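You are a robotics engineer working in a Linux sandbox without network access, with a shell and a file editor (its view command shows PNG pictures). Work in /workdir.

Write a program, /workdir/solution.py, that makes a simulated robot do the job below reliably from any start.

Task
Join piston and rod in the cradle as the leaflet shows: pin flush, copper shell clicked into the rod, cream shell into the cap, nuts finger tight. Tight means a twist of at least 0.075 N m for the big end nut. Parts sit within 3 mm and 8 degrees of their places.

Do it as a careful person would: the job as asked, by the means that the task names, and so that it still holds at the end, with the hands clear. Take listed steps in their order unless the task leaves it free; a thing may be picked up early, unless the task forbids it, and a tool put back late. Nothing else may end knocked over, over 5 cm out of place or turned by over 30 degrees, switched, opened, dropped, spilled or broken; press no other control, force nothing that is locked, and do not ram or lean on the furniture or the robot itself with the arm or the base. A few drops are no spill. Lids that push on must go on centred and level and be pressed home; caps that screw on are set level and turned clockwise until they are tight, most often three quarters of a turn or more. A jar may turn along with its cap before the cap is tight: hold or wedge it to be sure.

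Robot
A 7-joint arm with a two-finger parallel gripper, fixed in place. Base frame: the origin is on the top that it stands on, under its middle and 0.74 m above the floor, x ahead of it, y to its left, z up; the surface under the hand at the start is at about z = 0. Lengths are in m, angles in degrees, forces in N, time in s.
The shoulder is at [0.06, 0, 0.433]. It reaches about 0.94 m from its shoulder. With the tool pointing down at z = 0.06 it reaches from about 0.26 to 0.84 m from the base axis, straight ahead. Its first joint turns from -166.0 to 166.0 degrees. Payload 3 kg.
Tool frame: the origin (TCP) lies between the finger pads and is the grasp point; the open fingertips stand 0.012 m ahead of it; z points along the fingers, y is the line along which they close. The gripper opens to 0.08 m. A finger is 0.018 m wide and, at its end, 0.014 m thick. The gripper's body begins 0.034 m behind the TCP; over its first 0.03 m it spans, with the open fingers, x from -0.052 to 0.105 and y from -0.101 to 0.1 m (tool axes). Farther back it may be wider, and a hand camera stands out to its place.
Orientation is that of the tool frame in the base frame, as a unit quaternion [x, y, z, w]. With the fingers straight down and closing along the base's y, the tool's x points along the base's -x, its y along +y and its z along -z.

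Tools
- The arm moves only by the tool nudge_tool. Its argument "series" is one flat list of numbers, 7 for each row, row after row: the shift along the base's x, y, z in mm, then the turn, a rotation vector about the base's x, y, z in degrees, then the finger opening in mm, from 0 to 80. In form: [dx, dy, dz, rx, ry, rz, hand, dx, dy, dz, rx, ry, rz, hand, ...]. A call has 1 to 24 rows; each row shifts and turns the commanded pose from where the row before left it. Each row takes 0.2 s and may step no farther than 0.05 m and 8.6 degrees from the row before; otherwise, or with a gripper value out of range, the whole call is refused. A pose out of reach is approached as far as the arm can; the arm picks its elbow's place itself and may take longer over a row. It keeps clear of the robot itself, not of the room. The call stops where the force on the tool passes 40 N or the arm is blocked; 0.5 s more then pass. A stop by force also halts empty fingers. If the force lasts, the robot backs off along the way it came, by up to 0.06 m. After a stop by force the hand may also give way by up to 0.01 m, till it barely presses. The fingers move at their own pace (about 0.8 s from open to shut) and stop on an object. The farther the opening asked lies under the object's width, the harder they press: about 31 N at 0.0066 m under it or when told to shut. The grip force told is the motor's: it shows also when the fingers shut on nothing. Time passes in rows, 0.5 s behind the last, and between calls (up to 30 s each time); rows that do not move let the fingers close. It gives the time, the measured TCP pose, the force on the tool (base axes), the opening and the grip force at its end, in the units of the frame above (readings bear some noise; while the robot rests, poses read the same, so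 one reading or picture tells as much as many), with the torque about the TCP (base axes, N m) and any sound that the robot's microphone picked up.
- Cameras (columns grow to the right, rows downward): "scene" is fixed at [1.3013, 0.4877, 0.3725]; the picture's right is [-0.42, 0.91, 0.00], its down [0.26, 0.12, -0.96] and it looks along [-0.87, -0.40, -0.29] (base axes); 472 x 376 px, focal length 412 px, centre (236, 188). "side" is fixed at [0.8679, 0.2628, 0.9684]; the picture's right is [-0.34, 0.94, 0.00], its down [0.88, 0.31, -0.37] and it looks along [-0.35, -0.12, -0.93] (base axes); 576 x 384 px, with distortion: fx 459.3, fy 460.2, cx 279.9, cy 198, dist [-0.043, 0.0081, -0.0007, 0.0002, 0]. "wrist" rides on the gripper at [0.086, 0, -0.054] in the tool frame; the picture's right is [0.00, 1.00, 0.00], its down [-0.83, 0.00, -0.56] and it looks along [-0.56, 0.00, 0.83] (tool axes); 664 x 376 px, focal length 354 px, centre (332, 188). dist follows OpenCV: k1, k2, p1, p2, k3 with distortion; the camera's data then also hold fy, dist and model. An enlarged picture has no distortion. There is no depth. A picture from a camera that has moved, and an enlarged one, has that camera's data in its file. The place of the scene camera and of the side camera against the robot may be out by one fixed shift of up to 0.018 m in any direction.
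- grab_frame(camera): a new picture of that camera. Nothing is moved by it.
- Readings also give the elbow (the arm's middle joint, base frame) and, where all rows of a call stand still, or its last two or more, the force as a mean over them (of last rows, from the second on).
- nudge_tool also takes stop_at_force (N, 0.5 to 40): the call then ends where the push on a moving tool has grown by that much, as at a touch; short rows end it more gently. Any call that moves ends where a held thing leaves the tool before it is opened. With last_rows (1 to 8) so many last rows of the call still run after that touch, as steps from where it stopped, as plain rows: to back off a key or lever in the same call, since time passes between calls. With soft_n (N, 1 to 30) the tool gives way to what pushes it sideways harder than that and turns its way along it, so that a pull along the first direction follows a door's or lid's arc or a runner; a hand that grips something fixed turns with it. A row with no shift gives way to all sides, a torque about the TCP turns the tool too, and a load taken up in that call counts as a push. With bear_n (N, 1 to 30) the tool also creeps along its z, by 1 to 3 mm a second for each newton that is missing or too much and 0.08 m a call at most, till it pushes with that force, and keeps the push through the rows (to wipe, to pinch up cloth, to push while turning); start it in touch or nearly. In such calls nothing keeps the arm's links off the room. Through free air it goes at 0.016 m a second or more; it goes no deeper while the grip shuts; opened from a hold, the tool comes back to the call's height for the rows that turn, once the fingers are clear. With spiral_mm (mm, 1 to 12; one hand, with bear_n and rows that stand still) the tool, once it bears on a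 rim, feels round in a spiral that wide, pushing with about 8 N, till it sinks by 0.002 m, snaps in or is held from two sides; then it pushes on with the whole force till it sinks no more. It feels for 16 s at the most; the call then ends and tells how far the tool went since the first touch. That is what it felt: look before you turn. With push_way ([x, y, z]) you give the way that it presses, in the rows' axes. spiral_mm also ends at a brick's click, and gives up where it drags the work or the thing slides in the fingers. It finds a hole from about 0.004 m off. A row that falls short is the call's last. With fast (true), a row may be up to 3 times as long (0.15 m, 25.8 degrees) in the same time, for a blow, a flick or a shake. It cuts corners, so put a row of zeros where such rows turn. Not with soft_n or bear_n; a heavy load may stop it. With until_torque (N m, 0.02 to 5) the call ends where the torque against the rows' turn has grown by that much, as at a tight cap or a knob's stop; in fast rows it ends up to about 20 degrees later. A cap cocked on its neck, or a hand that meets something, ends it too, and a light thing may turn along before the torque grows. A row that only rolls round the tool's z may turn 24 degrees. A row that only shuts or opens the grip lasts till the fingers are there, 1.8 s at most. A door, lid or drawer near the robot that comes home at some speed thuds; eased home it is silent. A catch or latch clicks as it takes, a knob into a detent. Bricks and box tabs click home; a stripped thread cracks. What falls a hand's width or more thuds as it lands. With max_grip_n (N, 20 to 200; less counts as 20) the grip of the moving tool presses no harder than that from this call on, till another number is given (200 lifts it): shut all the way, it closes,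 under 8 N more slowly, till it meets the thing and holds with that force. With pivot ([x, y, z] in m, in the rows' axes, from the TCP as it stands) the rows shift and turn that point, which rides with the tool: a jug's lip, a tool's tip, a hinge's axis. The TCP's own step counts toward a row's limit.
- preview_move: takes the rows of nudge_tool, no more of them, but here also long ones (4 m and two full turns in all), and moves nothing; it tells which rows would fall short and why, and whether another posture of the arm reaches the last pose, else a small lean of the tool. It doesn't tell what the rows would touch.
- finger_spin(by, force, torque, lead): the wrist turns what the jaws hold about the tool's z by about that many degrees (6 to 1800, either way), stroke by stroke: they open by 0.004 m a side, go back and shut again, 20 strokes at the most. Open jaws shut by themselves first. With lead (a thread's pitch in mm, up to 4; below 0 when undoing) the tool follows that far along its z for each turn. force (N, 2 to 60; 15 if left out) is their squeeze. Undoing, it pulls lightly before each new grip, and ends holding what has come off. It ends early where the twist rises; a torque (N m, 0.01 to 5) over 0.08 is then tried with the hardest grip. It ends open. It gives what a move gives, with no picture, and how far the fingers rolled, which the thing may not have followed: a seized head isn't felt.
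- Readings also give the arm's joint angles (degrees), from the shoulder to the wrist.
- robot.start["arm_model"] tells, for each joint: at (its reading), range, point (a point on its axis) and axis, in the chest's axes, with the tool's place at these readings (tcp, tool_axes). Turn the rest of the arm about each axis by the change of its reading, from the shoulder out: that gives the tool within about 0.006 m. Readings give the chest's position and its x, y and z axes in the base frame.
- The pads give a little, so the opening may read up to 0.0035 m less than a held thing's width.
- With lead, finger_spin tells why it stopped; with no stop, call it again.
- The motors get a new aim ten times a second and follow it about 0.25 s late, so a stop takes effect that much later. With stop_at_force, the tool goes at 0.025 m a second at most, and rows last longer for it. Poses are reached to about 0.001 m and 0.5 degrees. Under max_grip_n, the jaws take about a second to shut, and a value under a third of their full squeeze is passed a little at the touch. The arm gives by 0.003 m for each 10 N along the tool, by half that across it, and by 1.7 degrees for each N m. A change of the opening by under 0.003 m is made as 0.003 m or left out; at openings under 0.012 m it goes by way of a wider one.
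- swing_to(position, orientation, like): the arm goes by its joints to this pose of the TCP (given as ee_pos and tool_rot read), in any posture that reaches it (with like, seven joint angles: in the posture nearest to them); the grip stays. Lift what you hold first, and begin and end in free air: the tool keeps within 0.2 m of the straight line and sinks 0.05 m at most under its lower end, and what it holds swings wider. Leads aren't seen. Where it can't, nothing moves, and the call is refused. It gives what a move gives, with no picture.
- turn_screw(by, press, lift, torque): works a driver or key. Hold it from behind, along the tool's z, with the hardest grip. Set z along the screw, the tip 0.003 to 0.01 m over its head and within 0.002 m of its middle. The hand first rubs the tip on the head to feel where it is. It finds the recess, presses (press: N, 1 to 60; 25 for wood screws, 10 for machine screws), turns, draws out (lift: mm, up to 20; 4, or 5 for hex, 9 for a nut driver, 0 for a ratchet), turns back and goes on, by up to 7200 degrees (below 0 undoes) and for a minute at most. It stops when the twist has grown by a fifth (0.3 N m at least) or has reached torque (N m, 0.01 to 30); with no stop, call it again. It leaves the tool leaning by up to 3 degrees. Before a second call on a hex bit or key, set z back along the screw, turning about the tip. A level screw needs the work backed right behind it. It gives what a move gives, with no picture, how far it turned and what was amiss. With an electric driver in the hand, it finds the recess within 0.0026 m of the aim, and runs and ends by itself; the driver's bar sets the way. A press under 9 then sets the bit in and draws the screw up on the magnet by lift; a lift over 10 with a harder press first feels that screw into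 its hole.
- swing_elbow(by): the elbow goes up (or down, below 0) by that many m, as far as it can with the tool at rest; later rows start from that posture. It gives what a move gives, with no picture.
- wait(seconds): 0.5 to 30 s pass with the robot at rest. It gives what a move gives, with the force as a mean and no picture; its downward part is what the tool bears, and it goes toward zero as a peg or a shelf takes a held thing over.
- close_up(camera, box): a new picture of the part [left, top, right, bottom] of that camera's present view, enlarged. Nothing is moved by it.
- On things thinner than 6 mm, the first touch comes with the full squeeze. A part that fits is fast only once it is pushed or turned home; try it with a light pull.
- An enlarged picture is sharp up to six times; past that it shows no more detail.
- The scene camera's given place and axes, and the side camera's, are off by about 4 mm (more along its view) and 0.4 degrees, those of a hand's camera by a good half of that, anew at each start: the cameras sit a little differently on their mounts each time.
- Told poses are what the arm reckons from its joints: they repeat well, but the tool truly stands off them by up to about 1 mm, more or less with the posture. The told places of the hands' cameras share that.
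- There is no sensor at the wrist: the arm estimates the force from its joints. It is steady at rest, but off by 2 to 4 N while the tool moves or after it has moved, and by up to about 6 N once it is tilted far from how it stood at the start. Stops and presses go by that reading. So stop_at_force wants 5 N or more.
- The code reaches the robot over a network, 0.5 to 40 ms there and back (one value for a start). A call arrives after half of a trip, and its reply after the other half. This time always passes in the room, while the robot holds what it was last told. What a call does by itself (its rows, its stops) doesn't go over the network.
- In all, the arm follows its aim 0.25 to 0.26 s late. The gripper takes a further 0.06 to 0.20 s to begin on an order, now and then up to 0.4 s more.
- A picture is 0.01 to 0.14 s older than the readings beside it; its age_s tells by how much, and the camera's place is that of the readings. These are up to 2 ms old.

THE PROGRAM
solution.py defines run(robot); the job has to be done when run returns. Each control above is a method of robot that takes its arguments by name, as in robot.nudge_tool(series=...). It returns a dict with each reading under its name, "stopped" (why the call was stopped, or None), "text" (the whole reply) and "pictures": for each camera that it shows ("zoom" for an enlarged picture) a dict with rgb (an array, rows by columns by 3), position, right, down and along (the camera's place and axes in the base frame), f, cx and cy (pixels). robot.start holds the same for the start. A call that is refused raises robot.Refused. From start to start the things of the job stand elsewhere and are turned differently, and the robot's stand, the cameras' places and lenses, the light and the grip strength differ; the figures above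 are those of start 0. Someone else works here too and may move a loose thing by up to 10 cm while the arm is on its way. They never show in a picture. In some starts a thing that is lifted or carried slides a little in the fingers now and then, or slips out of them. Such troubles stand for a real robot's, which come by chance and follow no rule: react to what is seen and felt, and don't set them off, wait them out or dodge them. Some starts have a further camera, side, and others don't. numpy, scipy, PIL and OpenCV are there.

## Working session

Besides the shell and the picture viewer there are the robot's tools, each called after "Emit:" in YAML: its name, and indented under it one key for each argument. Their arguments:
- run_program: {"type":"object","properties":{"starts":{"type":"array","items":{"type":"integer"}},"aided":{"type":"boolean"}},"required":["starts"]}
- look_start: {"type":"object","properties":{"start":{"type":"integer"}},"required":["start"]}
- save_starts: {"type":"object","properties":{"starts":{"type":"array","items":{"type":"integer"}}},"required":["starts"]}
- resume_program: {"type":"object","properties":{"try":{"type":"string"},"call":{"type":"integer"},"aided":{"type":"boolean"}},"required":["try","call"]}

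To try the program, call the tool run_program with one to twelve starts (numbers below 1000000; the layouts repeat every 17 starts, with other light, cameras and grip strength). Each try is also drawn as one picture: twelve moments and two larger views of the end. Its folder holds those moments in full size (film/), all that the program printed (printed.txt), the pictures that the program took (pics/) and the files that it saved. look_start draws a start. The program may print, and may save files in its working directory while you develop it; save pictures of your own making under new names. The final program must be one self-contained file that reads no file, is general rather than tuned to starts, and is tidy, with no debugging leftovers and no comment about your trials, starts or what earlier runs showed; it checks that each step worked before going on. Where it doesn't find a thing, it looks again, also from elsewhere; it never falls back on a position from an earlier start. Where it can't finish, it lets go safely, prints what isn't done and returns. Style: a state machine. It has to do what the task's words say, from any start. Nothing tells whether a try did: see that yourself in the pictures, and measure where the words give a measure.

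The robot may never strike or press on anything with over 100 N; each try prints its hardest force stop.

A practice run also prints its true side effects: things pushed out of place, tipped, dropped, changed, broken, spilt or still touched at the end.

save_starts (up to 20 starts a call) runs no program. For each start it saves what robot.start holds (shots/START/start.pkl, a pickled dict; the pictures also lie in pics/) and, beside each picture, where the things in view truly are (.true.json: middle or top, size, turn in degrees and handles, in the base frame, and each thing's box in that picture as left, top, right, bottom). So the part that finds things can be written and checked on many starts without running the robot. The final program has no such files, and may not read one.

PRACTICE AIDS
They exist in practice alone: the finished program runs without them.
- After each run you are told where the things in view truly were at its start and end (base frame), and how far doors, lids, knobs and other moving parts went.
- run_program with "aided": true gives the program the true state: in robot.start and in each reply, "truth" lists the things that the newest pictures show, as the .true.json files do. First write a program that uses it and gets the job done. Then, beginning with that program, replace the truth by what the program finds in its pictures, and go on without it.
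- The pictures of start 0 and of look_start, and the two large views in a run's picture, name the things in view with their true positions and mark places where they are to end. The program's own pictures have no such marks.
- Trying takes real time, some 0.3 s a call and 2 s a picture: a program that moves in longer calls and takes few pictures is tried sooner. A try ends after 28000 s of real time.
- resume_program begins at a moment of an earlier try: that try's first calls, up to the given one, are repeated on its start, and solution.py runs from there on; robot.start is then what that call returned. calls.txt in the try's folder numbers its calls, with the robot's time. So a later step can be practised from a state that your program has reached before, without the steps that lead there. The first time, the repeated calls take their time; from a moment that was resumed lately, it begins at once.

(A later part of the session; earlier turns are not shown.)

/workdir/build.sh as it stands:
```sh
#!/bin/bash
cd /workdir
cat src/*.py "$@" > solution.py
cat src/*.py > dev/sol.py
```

```bash
cd /workdir && sed -n 1,175p src/c_vision.py; cat dev/r_drop.py dev/harness.py
```

```text
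# ------------------------------------------------------------------------------------ vision

CHANCE = 0.35       # the share of any outline that falls on edges in a busy picture


class View:
    """A picture with its camera's pose and the edges that it shows."""
    BINS = 12

    def __init__(self, picture, correction=np.eye(4)):
        axes = np.c_[picture['right'], picture['down'], picture['along']]
        self.told = pose(picture['position'], Rotation.from_matrix(axes).as_matrix())
        self.pose = self.nominal = self.told @ correction
        self.f, self.centre = picture['f'], np.array([picture['cx'], picture['cy']]) - 0.5
        self.tone = cv2.GaussianBlur(np.log(np.float32(picture['rgb']) + 20), (0, 0), 1.0)
        self.size = np.array(self.tone.shape[1::-1])
        self.hand = Boxes()
        dx, dy = (cv2.Sobel(self.tone, cv2.CV_32F, *order) / 8 for order in ((1, 0), (0, 1)))
        channel = np.argmax(dx ** 2 + dy ** 2, 2)[..., None]
        dx, dy = (np.take_along_axis(d, channel, 2)[..., 0] for d in (dx, dy))
        self.noise = max(float(np.median(np.hypot(dx, dy))), 0.003)
        self.edges = cv2.Canny(np.int16(dx * 1e4), np.int16(dy * 1e4), self.noise * 2.5e4,
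                               self.noise * 4.5e4, L2gradient=True) > 0
        self.facing, self.strength = np.arctan2(dy, dx)[self.edges], np.hypot(dx, dy)[self.edges] / self.noise
        self.distance = np.ones((self.BINS, *self.edges.shape), np.uint8)       # to edges, in quarter pixels
        for k, layer in enumerate(self.distance):
            layer[self.edges] = np.abs(np.sin(self.facing - k * np.pi / self.BINS)) > 0.3
            layer[:] = 4 * np.minimum(cv2.distanceTransform(layer, cv2.DIST_L2, 3), 63.75)

    @property
    def eye(self):
        return self.pose[:3, 3]

    def project(self, points):
        local = (points - self.eye) @ self.pose[:3, :3]
        return self.centre + self.f * local[..., :2] / np.maximum(local[..., 2:], 1e-3)

    def on_plane(self, pixels, height):
        """Where the rays of some pixels meet a level plane."""
        flat = (np.asarray(pixels) - self.centre) / self.f
        rays = np.concatenate([flat, np.ones_like(flat[..., :1])], -1) @ self.pose[:3, :3].T
        return self.eye + rays * (height - self.eye[2]) / np.minimum(rays[..., 2:], -1e-3)

    def scale(self, point):
        """Pixels for each mm at a point."""
        return self.f * MM / max((point - self.eye) @ self.pose[:3, 2], 0.02)

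    def inside(self, pixels):
        return ((pixels > 3) & (pixels < self.size - 4)).all(-1)

    def trace(self, points, directions):
        """The pixels of points on edges, and the edges' normals in the picture."""
        pixels = self.project(points)
        along = self.project(points + 1e-4 * directions) - pixels
        return pixels, unit(along[:, ::-1] * [1, -1] + 1e-12)

    def bins(self, normals):
        return np.round(np.arctan2(normals[:, 1], normals[:, 0]) * self.BINS / np.pi).astype(int) % self.BINS

    def visible(self, shape, T, others=(), count=500, creases=True):
        """The outline of a shape, in its own frame, as far as nothing hides it in this view."""
        points, directions = shape.outline(apply(inverse(T), self.eye), count, creases)
        world = apply(T, points)
        seen = self.inside(self.project(world)) & ~self.hand.at(self.pose).block(self.eye, world)
        for other, place in others:
            back = inverse(place)
            seen &= ~other.hides(apply(back, self.eye), apply(back, world))
        return points[seen], directions[seen]

    def search(self, pixels, normals, reach):
        """How far along its normal the likeliest edge lies from each pixel, and how clear it is."""
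        steps = np.arange(-int(2 * reach) - 3, int(2 * reach) + 4)
        profile = 0
        for aside in (-1.5, 0, 1.5):
            start = pixels + aside * normals[:, ::-1] * [1, -1]
            at = (start[:, None] + steps[:, None] * normals[:, None]).astype(np.float32)
            profile = profile + cv2.remap(self.tone, at, None, cv2.INTER_LINEAR, None, cv2.BORDER_REPLICATE) / 3
        slope = np.abs(profile[:, 2:] - profile[:, :-2]).max(2) / 2
        before, here, after = slope[:, :-2], slope[:, 1:-1], slope[:, 2:]
        clarity = np.clip((here / self.noise - 2) / 6, 0, 1) * ((here > before) & (here >= after))
        offset = steps[2:-2] + 0.5 * (before - after) / np.minimum(before - 2 * here + after, -1e-9)
        likely = np.sqrt(clarity) * here ** 0.25 * np.exp(-0.5 * (steps[2:-2] / reach) ** 2)
        best = np.arange(len(pixels)), likely.argmax(1)
        return np.where(clarity[best] > 0, offset[best], 0), clarity[best]


def stitch(upper, lower):
    """Two pictures, one above the other and at the same exposure."""
    gain = np.float32(np.median((upper[-1] + 1.0) / (lower[0] + 1.0), axis=0))
    return np.vstack([upper / np.sqrt(gain), lower * np.sqrt(gain)])


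def hits(shape, T, views, others=()):
    """For each visible point of a shape's outline, whether it lies on an edge of the pictures."""
    found = []
    for view in views:
        points, directions = view.visible(shape, T, others)
        pixels, normals = view.trace(apply(T, points), directions @ T[:3, :3].T)
        x, y = np.round(pixels).astype(int).T
        slack = max(1.5, 0.35 * view.scale(apply(T, shape.middle)))
        found += list(view.distance[view.bins(normals), y, x] <= 4 * slack)
    return np.array(found)


def agreement(shape, T, views, others=()):
    """The share of a shape's visible outline that the pictures bear out."""
    found = hits(shape, T, views, others)
    return found.sum() / max(len(found), 60 * len(views))


def evidence(shape, T, views, others=()):
    """How much more of a shape's outline the pictures bear out than chance would."""
    return (hits(shape, T, views, others) - CHANCE).sum()


def edge_equations(view, T, outline, reach):
    """Weighted equations for the twist of a pose that brings an outline onto a picture's edges."""
    points, directions = outline
    world = apply(T, points)
    pixels, normals = view.trace(world, directions @ T[:3, :3].T)
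    scale = view.scale(world.mean(0))
    reach = max(reach * scale, 1.5)
    offset, clarity = view.search(pixels, normals, reach)
    local = (world - view.eye) @ view.pose[:3, :3]
    pull = np.c_[normals, -(normals * local[:, :2]).sum(1) / local[:, 2]] * view.f / local[:, 2:]
    pull = pull @ view.pose[:3, :3].T
    weight = np.sqrt(clarity) / (1 + (offset / (0.6 * reach)) ** 2) / (1.0 + 0.3 * scale + 0.3 * reach)
    return world, pull * weight[:, None], offset * weight


def twist_rows(T, world, pull):
    """How a twist of the frame T moves points along their pull."""
    pull, arm = pull @ T[:3, :3], (world - T[:3, 3]) @ T[:3, :3]
    return np.c_[pull, np.cross(arm, pull)]


def spread(mm, degrees):
    """Standard deviations of a twist."""
    return np.r_[np.broadcast_to(mm, 3) * MM, np.radians(np.broadcast_to(degrees, 3))]


def refine(shape, T, views, doubt, reaches, others=(), anchors=(), sway=0.4, about=None):
    """Fit the pose of a shape to pictures, from a guess with the given doubt about a frame of the shape.

    Each view may stand off its pose by about sway mm; anchors, things with known poses, tell how.
    Returns the pose; the views' poses are corrected in place.
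    """
    deviation = np.r_[doubt, np.full(3 * len(views), sway * MM + 1e-9)]
    about = pose(shape.middle) if about is None else about
    state, guess = np.zeros(len(deviation)), T
    for view in views:
        view.pose = view.nominal
    for reach in reaches:
        things = [(shape, T), *anchors]
        outlines = [[view.visible(*thing, [*others, *things[:k], *things[k + 1:]], creases=reach < 0.8)
                     for k, thing in enumerate(things)] for view in views]
        for _ in range(2):
            normal, right = np.diag(deviation ** -2), -state / deviation ** 2
            for i, view in enumerate(views):
                for k, outline in enumerate(outlines[i]):
                    if len(outline[0]) < 8:
                        continue
                    place = things[k][1] if k else T
                    world, pull, offset = edge_equations(view, place, outline, min(reach, 1.0) if k else reach)
                    rows = np.zeros((len(pull), len(state)))
                    rows[:, 6 + 3 * i:9 + 3 * i] = -pull
                    if k == 0:
                        rows[:, :6] = twist_rows(T @ about, world, pull)
                    normal, right = normal + rows.T @ rows, right + rows.T @ offset
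            state = state + np.linalg.solve(normal, right)
            T = guess @ about @ twist(state[:6]) @ inverse(about)
            for i, view in enumerate(views):
                view.pose = moved(view.nominal, state[6 + 3 * i:9 + 3 * i])

# practice: drag each kind of part, then let parts go on purpose over the cradle and recover
MAX_SETBACKS = 30
class Dropper(Dev):
    def fetch(self):
        task = self.task; key = ('drops', task.part.name)
        if isinstance(task, LayDown) or self.rounds[key] >= DROPS.get(task.part.name, 0): return super().fetch()
        self.rounds[key] += 1
        self.hand.pick(task.part, self.plan); self.hand.carry(self.plan.path[0], self.plan.place_posture)
        self.arm.set_grip(self.plan.grasp.width + 15); self.hand.part = None
        raise Lost(task.part, 'was let go for practice')
    def drag_out(self):
        print('drag', self.task.part.name, self.arm.robot.n, apply(inverse(self.bench.cradle), self.task.part.middle) / MM, show=True); return super().drag_out()
DROPS = {'piston': 1, 'rod': 2, 'pin': 1, 'cap': 1, 'copper shell': 0, 'second nut': 1}
def run(robot):
    job = begin(robot, Dropper); b = job.bench
    try:
        job.orient(); job.sight.survey()
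        for part in [b.nuts[0], b.cream, b.cap, b.rod]:
            try:
                job.sight.measure(part); a, T = part.middle, part.pose
                job.hand.drag(part, ()); told = part.middle - a; n = job.arm.robot.n
                try: job.sight.measure(part)
                except Lost: part.pose = None; job.sight.survey()
                print('dragged', part.name, n, (told / MM)[:2].round(), ((part.middle - a) / MM).round(), 'turned', round(apart(T, part.pose)[1]), show=True)
            except Setback as e:
                print('Setback in practice', e); job.recover()
        job.orient = job.choose; job.run()
    except Exception: print(traceback.format_exc(), show=True)


# ======================= dev harness
import pickle, time, os, sys, traceback
from PIL import Image
np.set_printoptions(precision=2, suppress=True, linewidth=200)
BASE_CALLS = 0
class Proxy:
    def __init__(self, robot, n):
        self._r, self.n, self.start, self.Refused = robot, n, robot.start, robot.Refused
        self.truth = {}
    def __getattr__(self, name):
        def f(**a):
            self.n += 1
            t = time.time()
            r = getattr(self._r, name)(**a)
            if name not in ('close_up', 'grab_frame'):
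                ser = np.reshape(a['series'], (-1, 7)) if 'series' in a else None
                opts = {k: v for k, v in a.items() if k not in ('series', 'position', 'orientation', 'like')}
                std = ('clock', 'ee_pos', 'tool_rot', 'force', 'wrist_torque', 'opening', 'grasp_force', 'joint', 'elbow', 'chest', 'truth', 'mean force', 'stops so far')
                extra = [l for l in r['text'].splitlines() if not l.startswith(std) and l != r['stopped']]
                if VERBOSE and name != 'swing_to' or extra or r['stopped']:
                    print(f' #{self.n} {name}', '' if ser is None else f'{ser[:, :6].sum(0)} g{ser[-1, 6]:.0f}', opts or '',
                      np.array(r['ee_pos']) * 1000, 'F', r['force'], 'T', r['wrist_torque'], f"o{r['opening']*1000:.1f}/{r['grasp_force']}",
                      np.round(r['joint angles']).astype(int).tolist() if name == 'swing_to' else '', (r['stopped'] or '').replace('the force on the tool changed by as much as was asked; the commanded pose now lies on the row', 'FORCE')[:200], extra or '')
            return r
        return f
VERBOSE = False
def draw(view, things):
    im = np.uint8(np.clip(np.exp(view.tone) - 20, 0, 255))
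    for k, (shape, T) in enumerate(things):
        pts, _ = view.visible(shape, T, things[:k] + things[k + 1:], count=500)
        for x, y in view.project(apply(T, pts)):
            im[int(round(y)), int(round(x))] = (255, 0, 255) if k else (0, 255, 0)
    return im
_picture = Arm.picture
def picture(self, *a, **k):
    v = _picture(self, *a, **k); v.n = self.robot.n; return v
Arm.picture = picture
def overlay(self, part, views, T):
    for v in views:
        Image.fromarray(draw(v, [(part.shape, T)] + self.bench.scenery(part))).save(f'ov_{v.n:04d}.jpg', quality=90)
_track = Sight.track
def track(self, part, views, *a, **k):
    f = _track(self, part, views, *a, **k)
    d = inverse(part.pose) @ f.pose
    print(f'  track {part.name} {[v.n for v in views]} {f.agreement:.2f}/{f.evidence:.0f} moved', (apply(d, part.shape.middle) - part.shape.middle) / MM, Rotation.from_matrix(d[:3, :3]).as_rotvec(degrees=True), 'sway', (views[-1].pose - views[-1].nominal)[:3, 3] / MM)
    overlay(self, part, views, f.pose)
    return f
Sight.track = track
_measure = Sight.measure
def measure(self, part):
    before = part.middle
    try: views = _measure(self, part)
    except Setback as e:
        print('  measure failed', e, self.arm.robot.n, apply(inverse(self.bench.cradle), before) / MM); raise
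    o = self.bench.scenery(part)
    print(f'  measure {part.name} {[v.n for v in views]} {agreement(part.shape, part.pose, views, o):.2f}/{evidence(part.shape, part.pose, views, o):.0f}', apply(inverse(self.bench.cradle), part.middle) / MM, 'up', part.pose[2, :3], 'moved', (part.middle - before) / MM)
    overlay(self, part, views, part.pose)
    return views
Sight.measure = measure
_fit_cradle = Sight.fit_cradle
def fit_cradle(self, T):
    f = _fit_cradle(self, T); print('  cradle', self.arm.robot.n, round(f.agreement, 2), f.pose[:3, 3] / MM, round(self.heading(f.pose), 1)); return f
Sight.fit_cradle = fit_cradle
def save(job):
    a = job.arm
    pickle.dump(dict(start={k: v for k, v in a.robot.start.items() if k != 'truth'}, corr=a.correction, aim=a.aim, grip=a.grip, cradle=job.bench.cradle, board=job.bench.board,
        parts=[(p.pose, p.fitted) for p in job.bench.parts], solids=[p.shape.solids if len(p.shape.solids) != len(q.shape.solids) else None for p, q in zip(job.bench.parts, Bench().parts)]), open(f'state_{a.robot.n}.pkl', 'wb'))
    print('== saved', a.robot.n, 't', a.reply['clock'], 'real', round(time.time() - T0), 'cpu', round(time.process_time()))
T0 = time.time()
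def begin(robot, cls, path=None):
    if not path:
        return cls(Proxy(robot, 0))
    st = pickle.load(open('/workdir/runs/' + path, 'rb'))
    p = Proxy(robot, int(path.split('_')[-1][:-4])); now = p.start; p.start = st['start']
    job = cls(p); job.arm.read(now); job.arm.correction, job.arm.aim, job.arm.grip, job.bench.fixture.pose = st['corr'], st['aim'], st['grip'], st['cradle']
    for part, (T, f) in zip(job.bench.parts, st['parts']): part.pose, part.fitted = T, f
    for part, s in zip(job.bench.parts, st['solids']):
        if s: part.shape = Shape(s)
    job.oriented = True; job.bench.board = st.get('board', st['cradle'])
    for part in job.bench.parts: part.engaged = part.fitted
    return job
def from_truth(job, things):
    b = job.bench; nuts = list(b.nuts)
    names = {'slipper piston': b.piston, 'forged rod': b.rod, 'big end cap': b.cap, 'copper rod shell': b.copper, 'cream cap shell': b.cream, 'bright piston pin': b.pin}
    h = job.sight.heading(b.cradle)
    for t in things:
        p = nuts.pop() if t['name'] == 'big end nut' else names.get(t['name'])
        if not p: continue
        R = turn(z=t['yaw']) @ p.rests[0]
        if p is b.rod: R = turn(z=h + (t['yaw'] - h - 83 + 90) % 180 - 90) @ ON_FACE
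        if p is b.pin: R = turn(z=h)
        p.pose = pose(t['centre']) @ R @ pose(-p.shape.middle)
class Dev(Job):
    def choose(self):
        if getattr(self, 'saved', None) != self.arm.robot.n: save(self)
        self.saved = self.arm.robot.n
        return super().choose()
    def fetch(self):
        p = self.plan
        print('plan', type(self.task).__name__, self.task.part.name, f'cost {p.cost:.1f} w{p.grasp.width} skew {p.grasp.skew} tilt {tilt_of(p.tools[0]):.0f} > {tilt_of(p.tools[1]):.0f}', np.degrees(p.pick_posture).round(), np.degrees(p.place_posture).round())
        return super().fetch()
    def recover(self):
        if self.rounds['setbacks'] >= MAX_SETBACKS: return self.leave
        return super().recover()
MAX_SETBACKS = 16
def run(robot):
    try: begin(robot, Dev).run()
    except Exception: print(traceback.format_exc(), show=True)
def why(job, tools, opening, touched, without=()):
    b = job.bench
    obs = dict(table=TABLE.at(b.cradle), board=BOARD.at(b.cradle), stand=STAND, **{n: B.at(b.cradle) for n, B in dict(rails=RAILS, chocks=CHOCKS, fixture=FIXTURE, bolts=BOLTS, leaflet=LEAFLET).items()}, **{p.name: p.shape.boxes.at(p.pose) for p in b.known(*without)})
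    for T in tools:
        out = [(bn, n, round(float(g), 1)) for bn, body in dict(hand=HAND, wrist=WRIST, fingers=fingers(opening)).items() for n, B in obs.items()
               if (g := body.gap(T, B)[0]) < 2.5 and not (bn == 'fingers' and (n in [p.name for p in touched] or n in ('table', 'board') and g > -1.5))]
        print('   ', out, job.arm.kinematics.postures(T, b.obstacles(*without))[1])
import builtins
_log = []
def print(*a, show=False):
    open('log.txt', 'a').write(' '.join(map(str, a)) + '\n')
    if show or str(a[0]).startswith(('Setback', 'Not fitted', 'Piston and', 'In doubt')): builtins.print(*a)
_redness = redness
def redness(v, T):
    r = _redness(v, T); print('  redness', round(float(r), 2)); return r

def wrap(cls, name, after):
    old = getattr(cls, name)
    def new(self, *a, **k):
        r = old(self, *a, **k); after(self, r, *a, **k); return r
    setattr(cls, name, new)
wrap(Arm, 'press', lambda s, r, target, force: print('press', (s.pose - target)[:3, 3] / MM, s.force, s.snapped))
wrap(Hand, 'push', lambda s, r, *p, **k: print('push', s.part.name, round(r, 2), round(apart(s.part.pose, p[-1])[1], 1)))
wrap(Step, 'inspect', lambda s, r, *a: print('inspect', s.part.name, *r))
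wrap(RunNut, 'spin', lambda s, r, by: print('spin', round(by), (inverse(s.seats()[0]) @ s.arm.pose)[:3, 3] / MM, round(s.roll(s.arm.pose)), round(np.degrees(s.arm.q[6]))))
wrap(RunNut, 'locate', lambda s, r: print('nut at', (inverse(s.seats()[0]) @ s.part.pose)[:3, 3] / MM, round(s.roll(s.part.pose), 1)))
_fit = Sight.fit
def fit(self, part, views, *a, **k):
    f = _fit(self, part, views, *a, **k)
    if part is self.bench.fixture and self.bench.board is not None and len(views) == 1:
        print('  cradle fit', views[0].n, f'{f.agreement:.2f}/{f.evidence:.0f}', np.array(apart(self.bench.cradle, f.pose))); overlay(self, part, views, f.pose)
    return f
Sight.fit = fit
wrap(Bench, 'move_cradle', lambda s, r, T: print('cradle moved to', T[:3, 3] / MM, round(np.degrees(np.arctan2(T[1, 0], T[0, 0])), 2)))
```

```bash
cd /workdir && sed -n 175,245p src/c_vision.py; sed -n 95,317p src/d_arm.py
```

```text
                view.pose = moved(view.nominal, state[6 + 3 * i:9 + 3 * i])
    return T


def match(shape, guesses, view, radius, slack, level=True):
    """Slide each guessed pose over the picture by up to radius mm, on its level or across the view.

    Returns the poses, the best first.
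    """
    scale = view.scale(apply(guesses[0], shape.middle))
    slack = max(slack * scale, 1.5)
    stride, span = max(int(slack), 1), int(radius * scale)
    steps = np.arange(-(span // stride), span // stride + 1) * stride
    pad = span + 1
    table = np.uint8(255 * np.exp(-0.5 * (np.arange(256) / 4 / slack) ** 2))
    merit = np.pad([cv2.LUT(layer, table) for layer in view.distance], [(0, 0), (pad, pad), (pad, pad)])
    slides = (steps[:, None] * merit.shape[2] + steps).ravel()
    results = []
    for T in guesses:
        eye = apply(inverse(T), view.eye)
        points, directions = shape.sketch(eye) if len(guesses) > 80 else view.visible(shape, T, count=300)
        pixels, normals = view.trace(apply(T, points), directions @ T[:3, :3].T)
        seen = view.inside(pixels)
        x, y = np.round(pixels[seen]).astype(int).T + pad
        cells = np.ravel_multi_index((view.bins(normals[seen]), y, x), merit.shape)
        scores = merit.ravel()[cells[:, None] + slides].sum(0) / 255 - CHANCE * seen.sum()
        slide = steps[list(divmod(scores.argmax(), len(steps)))][::-1]
        middle = apply(T, shape.middle)
        if level:
            found = view.on_plane(view.project(middle) + slide, middle[2])
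        else:
            found = middle + view.pose[:3, :2] @ slide * MM / view.scale(middle)
        results.append((scores.max(), moved(T, found - middle)))
    return [T for _, T in sorted(results, key=lambda result: -result[0])]


def calibrate(cradle, views, finger_view, tips):
    """Fit the camera's error on its mount and the cradle's pose to pictures of the cradle and the fingertips."""
    finger_view.pose = finger_view.told = MOUNT
    finger_view.hand = Boxes()
    sights = [(finger_view, tips, np.eye(4))] + [(view, CRADLE, cradle) for view in views]
    slides = [T[:3, 3] - match(shape, [T], view, 14, 1.0, level=False)[0][:3, 3] for view, shape, T in sights]
    state = np.r_[np.zeros(12), np.ravel(slides)]
    deviation = np.r_[spread(3, 0.25), spread([20, 20, 1], [0.03, 0.03, 5]),
                      np.repeat([0.02] + [0.5] * len(views), 3) * MM]
    for reach in (1.5, 1.5, 1.5, 1, 1, 1, 0.7, 0.5, 0.3, 0.3):
        correction, place = twist(state[:6]), cradle @ twist(state[6:12])
        normal, right = np.diag(deviation ** -2), -state / deviation ** 2
        for i, (view, shape, T) in enumerate(sights):
            own, T = slice(12 + 3 * i, 15 + 3 * i), place if i else T
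            view.pose = moved(view.told @ correction, state[own])
            world, pull, offset = edge_equations(view, T, view.visible(shape, T, (), 900, reach < 0.8), reach)
            rows = np.zeros((len(pull), len(state)))
            rows[:, :6], rows[:, own] = -twist_rows(view.pose, world, pull), -pull
            if i:
                rows[:, 6:12] = twist_rows(T, world, pull)
            normal, right = normal + rows.T @ rows, right + rows.T @ offset
        state = state + np.linalg.solve(normal, right)
    return twist(state[:6]), cradle @ twist(state[6:12])


def peaks(field, width, count):
    """The pixels and heights of the highest peaks of a field."""
    rows, columns = np.nonzero((field > 0) & (field == cv2.dilate(field, np.ones((int(width) | 1,) * 2, np.uint8))))
    best = np.argsort(-field[rows, columns])[:count]
    return np.c_[columns, rows][best], field[rows, columns][best]


def green_spots(view, count=3):
    """The places at the height of the cradle's plate that are greenest against their surroundings."""
    green = view.tone[..., 1] - view.tone[..., 0]
        q, reached = self.solve(np.repeat(targets, len(wrists), 0), seeds)
        reached[reached] = self.clear(q[reached], obstacles, 10)
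        strain = np.where(reached, self.strain(q), np.inf).reshape(len(targets), -1)
        best = np.arange(len(targets)), strain.argmin(1)
        return q.reshape(seeds.shape)[best], strain[best]

    def ways_out(self, q):
        """A posture, and others that draw its tool back, lift it or take it farther from the shoulder."""
        tool = self.tools([q])[0]
        outward = unit((tool[:3, 3] - self.points[0]) * [1, 1, 0])
        targets = [moved(tool @ shift(z=-back), (up * EZ + out * outward) * MM)
                   for back, up, out in product((0, 50), (0, 50, 100, 160, 230, 320), (0, 45, 90, 160, -80))][1:]
        postures, reached = self.solve(targets, [q] * len(targets), ease=0.03)
        raised = [q - np.radians([0, shoulder, 0, elbow, 0, 0, 0])
                  for shoulder, elbow in product((10, 25, 45), (0, 15, 35))]
        return np.vstack([q, postures[reached], np.clip(raised, *self.limits.T)])

    def effort(self, ways, peril):
        """What it costs to go through each series of postures, with a load's peril at the places that it passes."""
        effort = np.linalg.norm(np.diff(ways, axis=1) * self.SWEEP, axis=2).sum(1)
        if peril and len(ways):
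            q = np.linspace(ways[:, :-1], ways[:, 1:], 4)
            places = np.array([self.tools(some.reshape(-1, 7))[:, :3, 3] for some in q]).reshape(*q.shape[:3], 3)
            stretches = np.linalg.norm(np.diff(places, axis=0), axis=3)
            effort += 12 * (stretches * peril((places[1:] + places[:-1]) / 2)).sum((0, 2))
        return effort

    def clear(self, q, obstacles, margin=0):
        """Whether the forearm keeps off the obstacles and the hand off the forearm."""
        if not len(q):
            return np.zeros(0, bool)
        links = self.chain(q)
        hand = np.linalg.inv(links[:, 4]) @ links[:, 6] @ self.tool
        return (self.forearm.gap(links[:, 4], obstacles) > margin) & (HAND.gap(hand, self.forearm) > margin)


class Arm:
    """The robot's moves and pictures, in poses."""

    def __init__(self, robot):
        self.robot = robot
        self.kinematics = Kinematics(robot.start)
        self.lens = robot.start['pictures']['wrist']
        self.correction = np.eye(4)
        self.grip = 80.0
        self.snapped = False    # whether a snap has been heard
        self.read(robot.start)
        self.aim = self.pose

    def read(self, reply):
        self.reply = reply
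        self.pose = pose(reply['ee_pos'], Rotation.from_quat(reply['tool_rot']).as_matrix())
        self.q = np.radians(reply['joint angles'])
        self.opening = reply['opening'] / MM
        self.force = np.array(reply['force'])
        self.snapped |= any(line.startswith('heard') and 'snap' in line for line in reply['text'].splitlines())
        return reply

    def call(self, name, **arguments):
        try:
            return self.read(getattr(self.robot, name)(**arguments))
        except self.robot.Refused as refusal:
            raise Unreachable(f'{name} was refused: {refusal}')

    def go(self, *targets, step=20, slack=6, **options):
        """Move straight through the targets, by step mm a row; returns whether nothing stopped the arm."""
        rows, corners = [], [self.aim, *targets]
        for last, target in zip(corners, targets):
            way = (target[:3, 3] - last[:3, 3]) / MM
            spin = Rotation.from_matrix(target[:3, :3] @ last[:3, :3].T).as_rotvec(degrees=True)
            count = int(max(np.linalg.norm(way) / step, np.linalg.norm(spin) / 6)) + 1
            rows += [[*way / count, *spin / count, self.grip]] * count
        for first in range(0, len(rows), 24):
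            self.call('nudge_tool', series=np.ravel(rows[first:first + 24]).tolist(), **options)
            if self.reply['stopped']:
                break
        arrived = not self.reply['stopped'] and apart(self.pose, targets[-1])[0] < slack
        self.aim = targets[-1] if arrived else self.pose
        if len(targets) == 1 and 'line' in (self.reply['stopped'] or ''):
            along = unit(way + 1e-9)
            self.aim = moved(corners[0], along * (along @ (self.pose - corners[0])[:3, 3]))
        return arrived

    def glide(self, *targets, **options):
        """Move straight through what should be free air."""
        arrived = self.go(*targets, **options)
        if not self.reply['stopped'] and apart(self.pose, targets[-1])[0] > 0.9:
            self.aim = self.pose
            arrived = self.go(targets[-1], **options)
        if not arrived:
            raise Setback(f'the arm was held up: {self.reply["stopped"]}')

    def press(self, target, force):
        """Touch what lies on the way to a target and push it straight down, until it snaps or bears the force."""
        unloaded = self.force
        self.go(target, step=2, stop_at_force=5)
        for _ in range(16):
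            load = self.force - unloaded
            if self.snapped or load[2] > force:
                break
            if not self.go(moved(self.aim, np.r_[0.15 * load[:2], -2] * MM), slack=30):
                break

    def set_grip(self, opening, **options):
        self.grip = float(np.clip(opening, 0, 80))
        self.call('nudge_tool', series=[0, 0, 0, 0, 0, 0, self.grip], **options)

    def swing(self, target, q):
        self.call('swing_to', position=target[:3, 3].tolist(), like=np.degrees(q).tolist(),
                  orientation=Rotation.from_matrix(target[:3, :3]).as_quat().tolist())
        arrived = not self.reply['stopped'] and apart(self.pose, target)[0] < 6
        self.aim = target if arrived else self.pose
        if not arrived:
            raise Setback(f'the arm was held up: {self.reply["stopped"]}')

    def ease(self, target, q):
        """Swing in short stages: that keeps the arm close to its way, and too slow to throw a part that slips."""
        for between in np.linspace(self.q, q, int(apart(self.pose, target)[0] / 30) + 2)[1:-1]:
            with suppress(Unreachable):
                self.swing(self.kinematics.tools([between])[0], between)
        self.swing(target, q)

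    def route(self, goal, obstacles, load, peril, rise):
        """A clear way to a goal posture: out, across at least rise m higher, and in again.

        Returns the postures along it, and the room (mm) that it leaves.
        """
        arm = self.kinematics
        body = HAND + WRIST + fingers(self.opening) + load
        ends = arm.tools([self.q, goal])
        end_gaps = body.gaps(ends, obstacles)
        slopes = np.where(end_gaps < -5, 0.6, 0.1)
        exits, entries = arm.ways_out(self.q), arm.ways_out(goal)
        stops = np.vstack([exits, entries])

        @cache
        def clear(first, second, margin):
            way = np.linspace(stops[first], stops[second], int(np.abs(stops[first] - stops[second]).max() / 0.04) + 2)
            tools = arm.tools(way)
            travelled = np.linalg.norm(tools[:, None, :3, 3] - ends[:, :3, 3], axis=2) / MM
            needed = np.minimum(end_gaps - 1 + slopes * travelled[..., None], margin).min(1)
            between = way[travelled.min(1) > 15]
            return (body.gaps(tools, obstacles) > needed).all() and arm.clear(between, obstacles).all()

        def leg(first, second):
            return np.linspace(first, second, int(np.ceil(np.abs((second - first) * arm.SWEEP).max() / 0.8)) + 1)[1:]

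        heights = arm.tools(stops)[:, 2, 3]
        ways = [(0, out, back, len(exits)) for out in range(len(exits)) for back in range(len(exits), len(stops))
                if min(heights[[out, back]] - ends[:, 2, 3]) > rise]
        order = np.argsort(arm.effort(stops[np.array(ways, int).reshape(-1, 4)], peril), kind='stable')
        for margin in (25, 12, 4):
            begun = (ways[k] for k in order if clear(*ways[k][:2], margin) and clear(*ways[k][2:], margin))
            for way in islice(begun, 300):
                if clear(*way[1:3], margin):
                    return [q for a, b in zip(way, way[1:]) for q in leg(stops[a], stops[b])][:-1], margin
        raise Unreachable('there is no clear way for the arm')

    def travel(self, target, goal, obstacles, load=Boxes(), peril=None):
        """Take the tool and its load to a pose and posture without touching anything, if need be by a higher way."""
        for rise in (-1, 0.09, 0.2):
            with suppress(Unreachable):
                postures, margin = self.route(goal, obstacles, load, peril, rise)
                move = self.ease if peril or margin < 20 else self.swing
                for q in postures:
                    move(self.kinematics.tools([q])[0], q)
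                return move(target, goal)
        raise Unreachable('the arm finds no way to its goal')

    def travel_to_best(self, targets, costs, obstacles):
        """Go to the cheapest of some poses that the arm can reach."""
        targets = np.array(targets)
        room = (HAND + WRIST + fingers(self.opening)).gap(targets, obstacles)
        costs = np.where(room > 12, costs + 3 * np.exp(-room / 15), np.inf)
        short = np.argsort(costs)[:min(np.isfinite(costs).sum(), 200)]
        if len(short):
            q, strain = self.kinematics.postures(targets[short], obstacles)
            total = costs[short] + strain + 0.25 * np.abs((q - self.q) * [1, 1, 1, 1, 1, 1, 0.5]).sum(1)
            for k in np.argsort(total)[:min(np.isfinite(total).sum(), 5)]:
                with suppress(Unreachable):
                    return self.travel(targets[short[k]], q[k], obstacles)
        raise Unreachable('the arm cannot get to a place to look from')

    @property
    def mount(self):
        return MOUNT @ self.correction

    def drift(self, view):
        """How far the tool's told place lies from where a fitted view puts it."""
        return (self.pose - view.pose @ inverse(self.mount))[:3, 3]

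    def enlarged(self, box):
        return self.robot.close_up(camera='wrist', box=[int(edge) for edge in box])['pictures']['zoom']

    def view(self, picture):
        view = View(picture, self.correction)
        view.tool = self.pose
        view.hand = fingers(self.opening).grown(0.4).at(inverse(self.mount))
        return view

    def picture(self, middle=None, radius=0.0):
        """A view of the hand camera, enlarged on a sphere if one is given."""
        lens, size = self.lens, np.array(self.lens['rgb'].shape[1::-1])
        if middle is not None:
            local = apply(inverse(self.pose @ self.mount), middle)
            half = size / 2 * max(2 * lens['f'] * radius / max(local[2], 0.02) / size[1], 1 / 6)
            if half[0] < 0.45 * size[0]:
                centre = [lens['cx'], lens['cy']] + lens['f'] * local[:2] / max(local[2], 0.02)
                centre = np.clip(centre, half, size - half)
                return self.view(self.enlarged(np.round(np.r_[centre - half, centre + half])))
        return self.view(self.robot.grab_frame(camera='wrist')['pictures']['wrist'])

    def mosaic(self):
        """The camera's whole view, put together from its four enlarged quarters."""
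        height, width = np.array(self.lens['rgb'].shape[:2]) // 2
        tiles = [[self.enlarged([x, y, x + width, y + height]) for x in (0, width)] for y in (0, height)]
        halves = [stitch(*[np.swapaxes(tile['rgb'], 0, 1) for tile in row]).swapaxes(0, 1) for row in tiles]
        return self.view({**tiles[0][0], 'rgb': stitch(*halves)})

    def camera_at(self, target, distance, heading, dip):
        """The tool's pose that points the camera at a target, along a heading and downward by dip degrees."""
        camera = pose(target) @ turn(z=heading) @ turn(y=90 + dip) @ turn(z=90) @ shift(z=-distance)
        return camera @ inverse(self.mount)
```

```bash
cd /workdir && cat dev/lean.py; cat dev/off.py; ls /tmp/lean 2>/dev/null | wc -l; ls runs | tail -30
```

```text
"""usage: lean.py steps n seed0 [full]: let the step's part come to rest leaning on things near its way; count those that can't be taken"""
from drops import *
def bowl(shape):
    if shape is SHELL: return sum((Boxes([[-9.8,9.8,-4.2,4.2,-21.5,-19.3]]).at(turn(x=a)) for a in np.arange(-78.75,79,22.5)),Boxes())
    if shape is PIN: return sum((Boxes([[-26.8,26.8,-7.3,7.3,-3.05,3.05]]).at(turn(x=a)) for a in (0,45,90,135)),Boxes())
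    if shape is NUT: return sum((Boxes([[-6.5,6.5,-3.75,3.75,-6.7,6.7]]).at(turn(z=a)) for a in (0,60,120)),Boxes())
    if shape is PISTON: return sum((Boxes([[-28.6,28.6,-11.9,11.9,.5,47]]).at(turn(z=a)) for a in (0,45,90,135)),Boxes())
    return shape.boxes
def com(shape): return np.array([0,0,.066]) if shape is ROD else np.array([0,0,.018]) if shape is PISTON else np.array([0,0,-.013]) if shape is SHELL else shape.middle
def settle(job,part,rng):
    b=job.bench; body=bowl(part.shape); c=com(part.shape)
    world=b.supports()+b.things(part)+CHOCKS.at(b.board)
    for _ in range(200):
        mid=b.cradle[:3,3]+rng.uniform(0,1)**2*(part.middle-b.cradle[:3,3])+[*rng.normal(0,0.05,2),0]
        T=pose([*mid[:2],0],Rotation.random(random_state=rng).as_matrix())@pose(-c)
        zs=np.arange(0.32,0,-0.001); gaps=body.gap([moved(T,EZ*z) for z in zs],world); T=moved(T,EZ*zs[np.argmax(gaps<0.1)-1])
        near=world.gaps(np.eye(4),world)[0]*0==0
        near=Boxes([[-130,130,-130,130,-400,130]]).gaps(pose(apply(T,c)),world)[0]<0; w=Boxes.of(world.frames[near],world.half[near]); stuck=0
        for it in range(500):
            s=rng.choice([.3,1,3]); v=rng.normal(0,s,(60,6))*np.r_[MM,MM,MM,[MM/part.shape.radius*1.5]*3]; v[:,2]=-abs(v[:,2])*.5
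            v=v[-v[:,2]>0.12*np.linalg.norm(v[:,:2],axis=1)]
            p=apply(T,c); cand=np.array([pose(p+x[:3],Rotation.from_rotvec(x[3:]).as_matrix())@pose(-p)@T for x in v])
            ok=body.gap(cand,w)>0
            if ok.any(): T=cand[np.argmin(np.where(ok,v[:,2],9))]; stuck=0
            else: stuck+=1
            if stuck>12: break
        mid=apply(T,part.shape.middle); cc=apply(inverse(b.cradle),mid)/MM
        touching=body.gap(T,b.things(part))[0]<1
        if -225<cc[1]<145 and np.hypot(*mid[:2])>0.27 and cc[2]<110 and touching and body.gap(T,b.supports()+FIXTURE.at(b.cradle))[0]<1:
            part.pose=T; part.pose=b.settled(part); return f"lean {part.name} {cc.round()} up{T[2,:3].round(1)}"
    return 'none'
def lean_case(k,seed):
    rng=np.random.default_rng([k,seed,1]); i=int(rng.integers(17)); job=make(str(i)); advance(job,k); job.precautions=[]
    f=f'/tmp/lean/{k}_{seed}.pkl'; part=job.steps[k].part
    try: part.pose,text=pickle.load(open(f,'rb'))
    except FileNotFoundError:
        text=settle(job,part,rng); os.makedirs('/tmp/lean',exist_ok=True); pickle.dump((part.pose,text),open(f,'wb'))
    return job,f'{k}:{seed} L{i} '+text
if __name__=='__main__':
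  for k in map(int,sys.argv[1].split(',')):
    bad=0; t=time.time()
    for seed in range(int(sys.argv[3]),int(sys.argv[3])+int(sys.argv[2])):
        LOG.clear(); job,text=lean_case(k,seed); st=job.steps[k]
        if len(sys.argv)>4:
            job.steps=job.steps[:k+1]; job.review=job.leave=lambda:None; job.PATIENCE=6
            try: job.run()
            except Exception: LOG.append(traceback.format_exc())
            ok=not job.undone()
        else: ok=len(job.hand.any_picks(st.part,st.near_hosts()))>0
        bad+=not ok
        if not ok or '!!' in ''.join(LOG): print(text,'OK' if ok else 'FAIL',' | '.join(dict.fromkeys(LOG)).replace('\n',''),flush=True)
    print('step',k,'failed',bad,'of',sys.argv[2],f'{time.time()-t:.0f}s',flush=True)
"""offline access to a run's pictures: R=Run('023_start9'); R.view(55), R.mosaic(26), R.bench"""
import glob, json, pickle, sys, time
sys.path.insert(0,'/workdir/dev')
from sol import *
from PIL import Image
from t7 import load, draw
np.set_printoptions(precision=2, suppress=True, linewidth=200)
class Run:
    def __init__(s, name, state=None):
        s.d='/workdir/runs/'+name
        s.calls=[int(l.split()[0]) for l in open(s.d+'/calls.txt') if l.split()[-1] in ('close_up','grab_frame')]
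        s.files=dict(zip(s.calls,sorted((f for f in glob.glob(s.d+'/pics/*.png') if '/000_' not in f),key=lambda f:int(f.split('/')[-1].split('_')[0]))))
        fs=sorted(glob.glob(s.d+'/state_*.pkl'),key=lambda f:int(f.split('_')[-1][:-4]))
        s.st=pickle.load(open(s.d+f'/state_{state}.pkl' if state else fs[-1],'rb'))
        s.bench=Bench(); s.bench.fixture.pose=s.bench.board=s.st['cradle']
        for p,(T,f) in zip(s.bench.parts,s.st['parts']): p.pose,p.fitted=T,f
        for p,x in zip(s.bench.parts,s.st.get('solids',[])):
            if x: p.shape=Shape(x)
        s.sight=Sight(None,s.bench)
    def wrap(s,p,opening=80):
        v=View(p,s.st['corr']); v.rgb=np.uint8(np.clip(p['rgb'],0,255)); v.hand=fingers(opening).grown(0.4).at(inverse(MOUNT@s.st['corr'])); return v
    def view(s,n,opening=80): return s.wrap(load(s.files[n]),opening)
    def mosaics(s): 
        out=[];skip=0
        for n in s.calls:
            if n>skip and all(n+k in s.files for k in range(4)): out.append(n+3); skip=n+3
        return out
    def mosaic(s,n):
        t=[load(s.files[k]) for k in range(n-3,n+1)]
        halves=[stitch(*[x['rgb'].swapaxes(0,1) for x in t[k:k+2]]).swapaxes(0,1) for k in (0,2)]
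        return s.wrap({**t[0],'rgb':stitch(*halves)})
def show(items,out='/tmp/m.png',cols=3,crop=None):
    ims=[]
    for v,things in items:
        rgb=v.rgb; v.rgb=np.uint8(np.clip(255*(np.clip(rgb,0,255)/255)**0.7,0,255)); im=draw(v,things); v.rgb=rgb
        if im.shape[1]>700:
            x,y=np.clip(v.project(apply(things[0][1],things[0][0].middle)).astype(int),[166,94],v.size-[166,94])
            im=cv2.resize(im[y-94:y+94,x-166:x+166],None,fx=2,fy=2,interpolation=cv2.INTER_NEAREST)
        ims.append(im)
    while len(ims)%cols: ims.append(ims[0]*0)
    Image.fromarray(np.vstack([np.hstack(ims[k:k+cols]) for k in range(0,len(ims),cols)])).save(out)
180
044_start1
044_start10
044_start12
044_start4
044_start5
044_start8
045_start823
045_start827
045_start828
045_start830
045_start831
045_start921
045_start922
045_start926
046_start918
046_start919
046_start920
046_start923
046_start924
046_start927
046_start928
046_start931
047_start0
047_start11
047_start13
047_start14
047_start15
047_start16
047_start2
047_start7
```

```bash
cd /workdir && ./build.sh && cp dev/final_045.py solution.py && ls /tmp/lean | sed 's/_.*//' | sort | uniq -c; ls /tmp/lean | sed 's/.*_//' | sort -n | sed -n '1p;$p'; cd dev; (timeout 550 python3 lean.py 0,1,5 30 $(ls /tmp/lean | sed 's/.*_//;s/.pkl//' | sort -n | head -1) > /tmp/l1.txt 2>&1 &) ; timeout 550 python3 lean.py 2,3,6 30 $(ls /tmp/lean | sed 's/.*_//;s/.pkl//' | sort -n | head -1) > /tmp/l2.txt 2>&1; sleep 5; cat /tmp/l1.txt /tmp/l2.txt
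```

```text
     30 0
     30 1
     30 2
     30 3
     30 5
     30 6
0.pkl
29.pkl
step 0 failed 0 of 30 115s
1:2 L10 lean rod [-10. 130.  22.] up[-1.   0.3  0.1] FAIL 
1:13 L7 lean rod [-49.  84.  36.] up[-1.  -0.   0.2] FAIL 
1:21 L5 lean rod [73. -6. 35.] up[ 1. -0.  0.] FAIL 
1:26 L16 lean rod [-72.  40.  39.] up[ 1.  -0.   0.1] FAIL 
step 1 failed 4 of 30 52s
5:9 L8 lean cap [-53.  13.  39.] up[-0. -0.  1.] FAIL 
2:15 L9 lean pin [41. 31. 32.] up[-0.  -0.7  0.7] FAIL 
step 2 failed 1 of 30 54s
step 3 failed 0 of 30 57s
6:7 L16 lean first nut [33. 58. 31.] up[-1.  0. -0.] FAIL 
6:22 L14 lean first nut [23. 49. 31.] up[-0.  0.  1.] FAIL 
step 6 failed 2 of 30 86s
```

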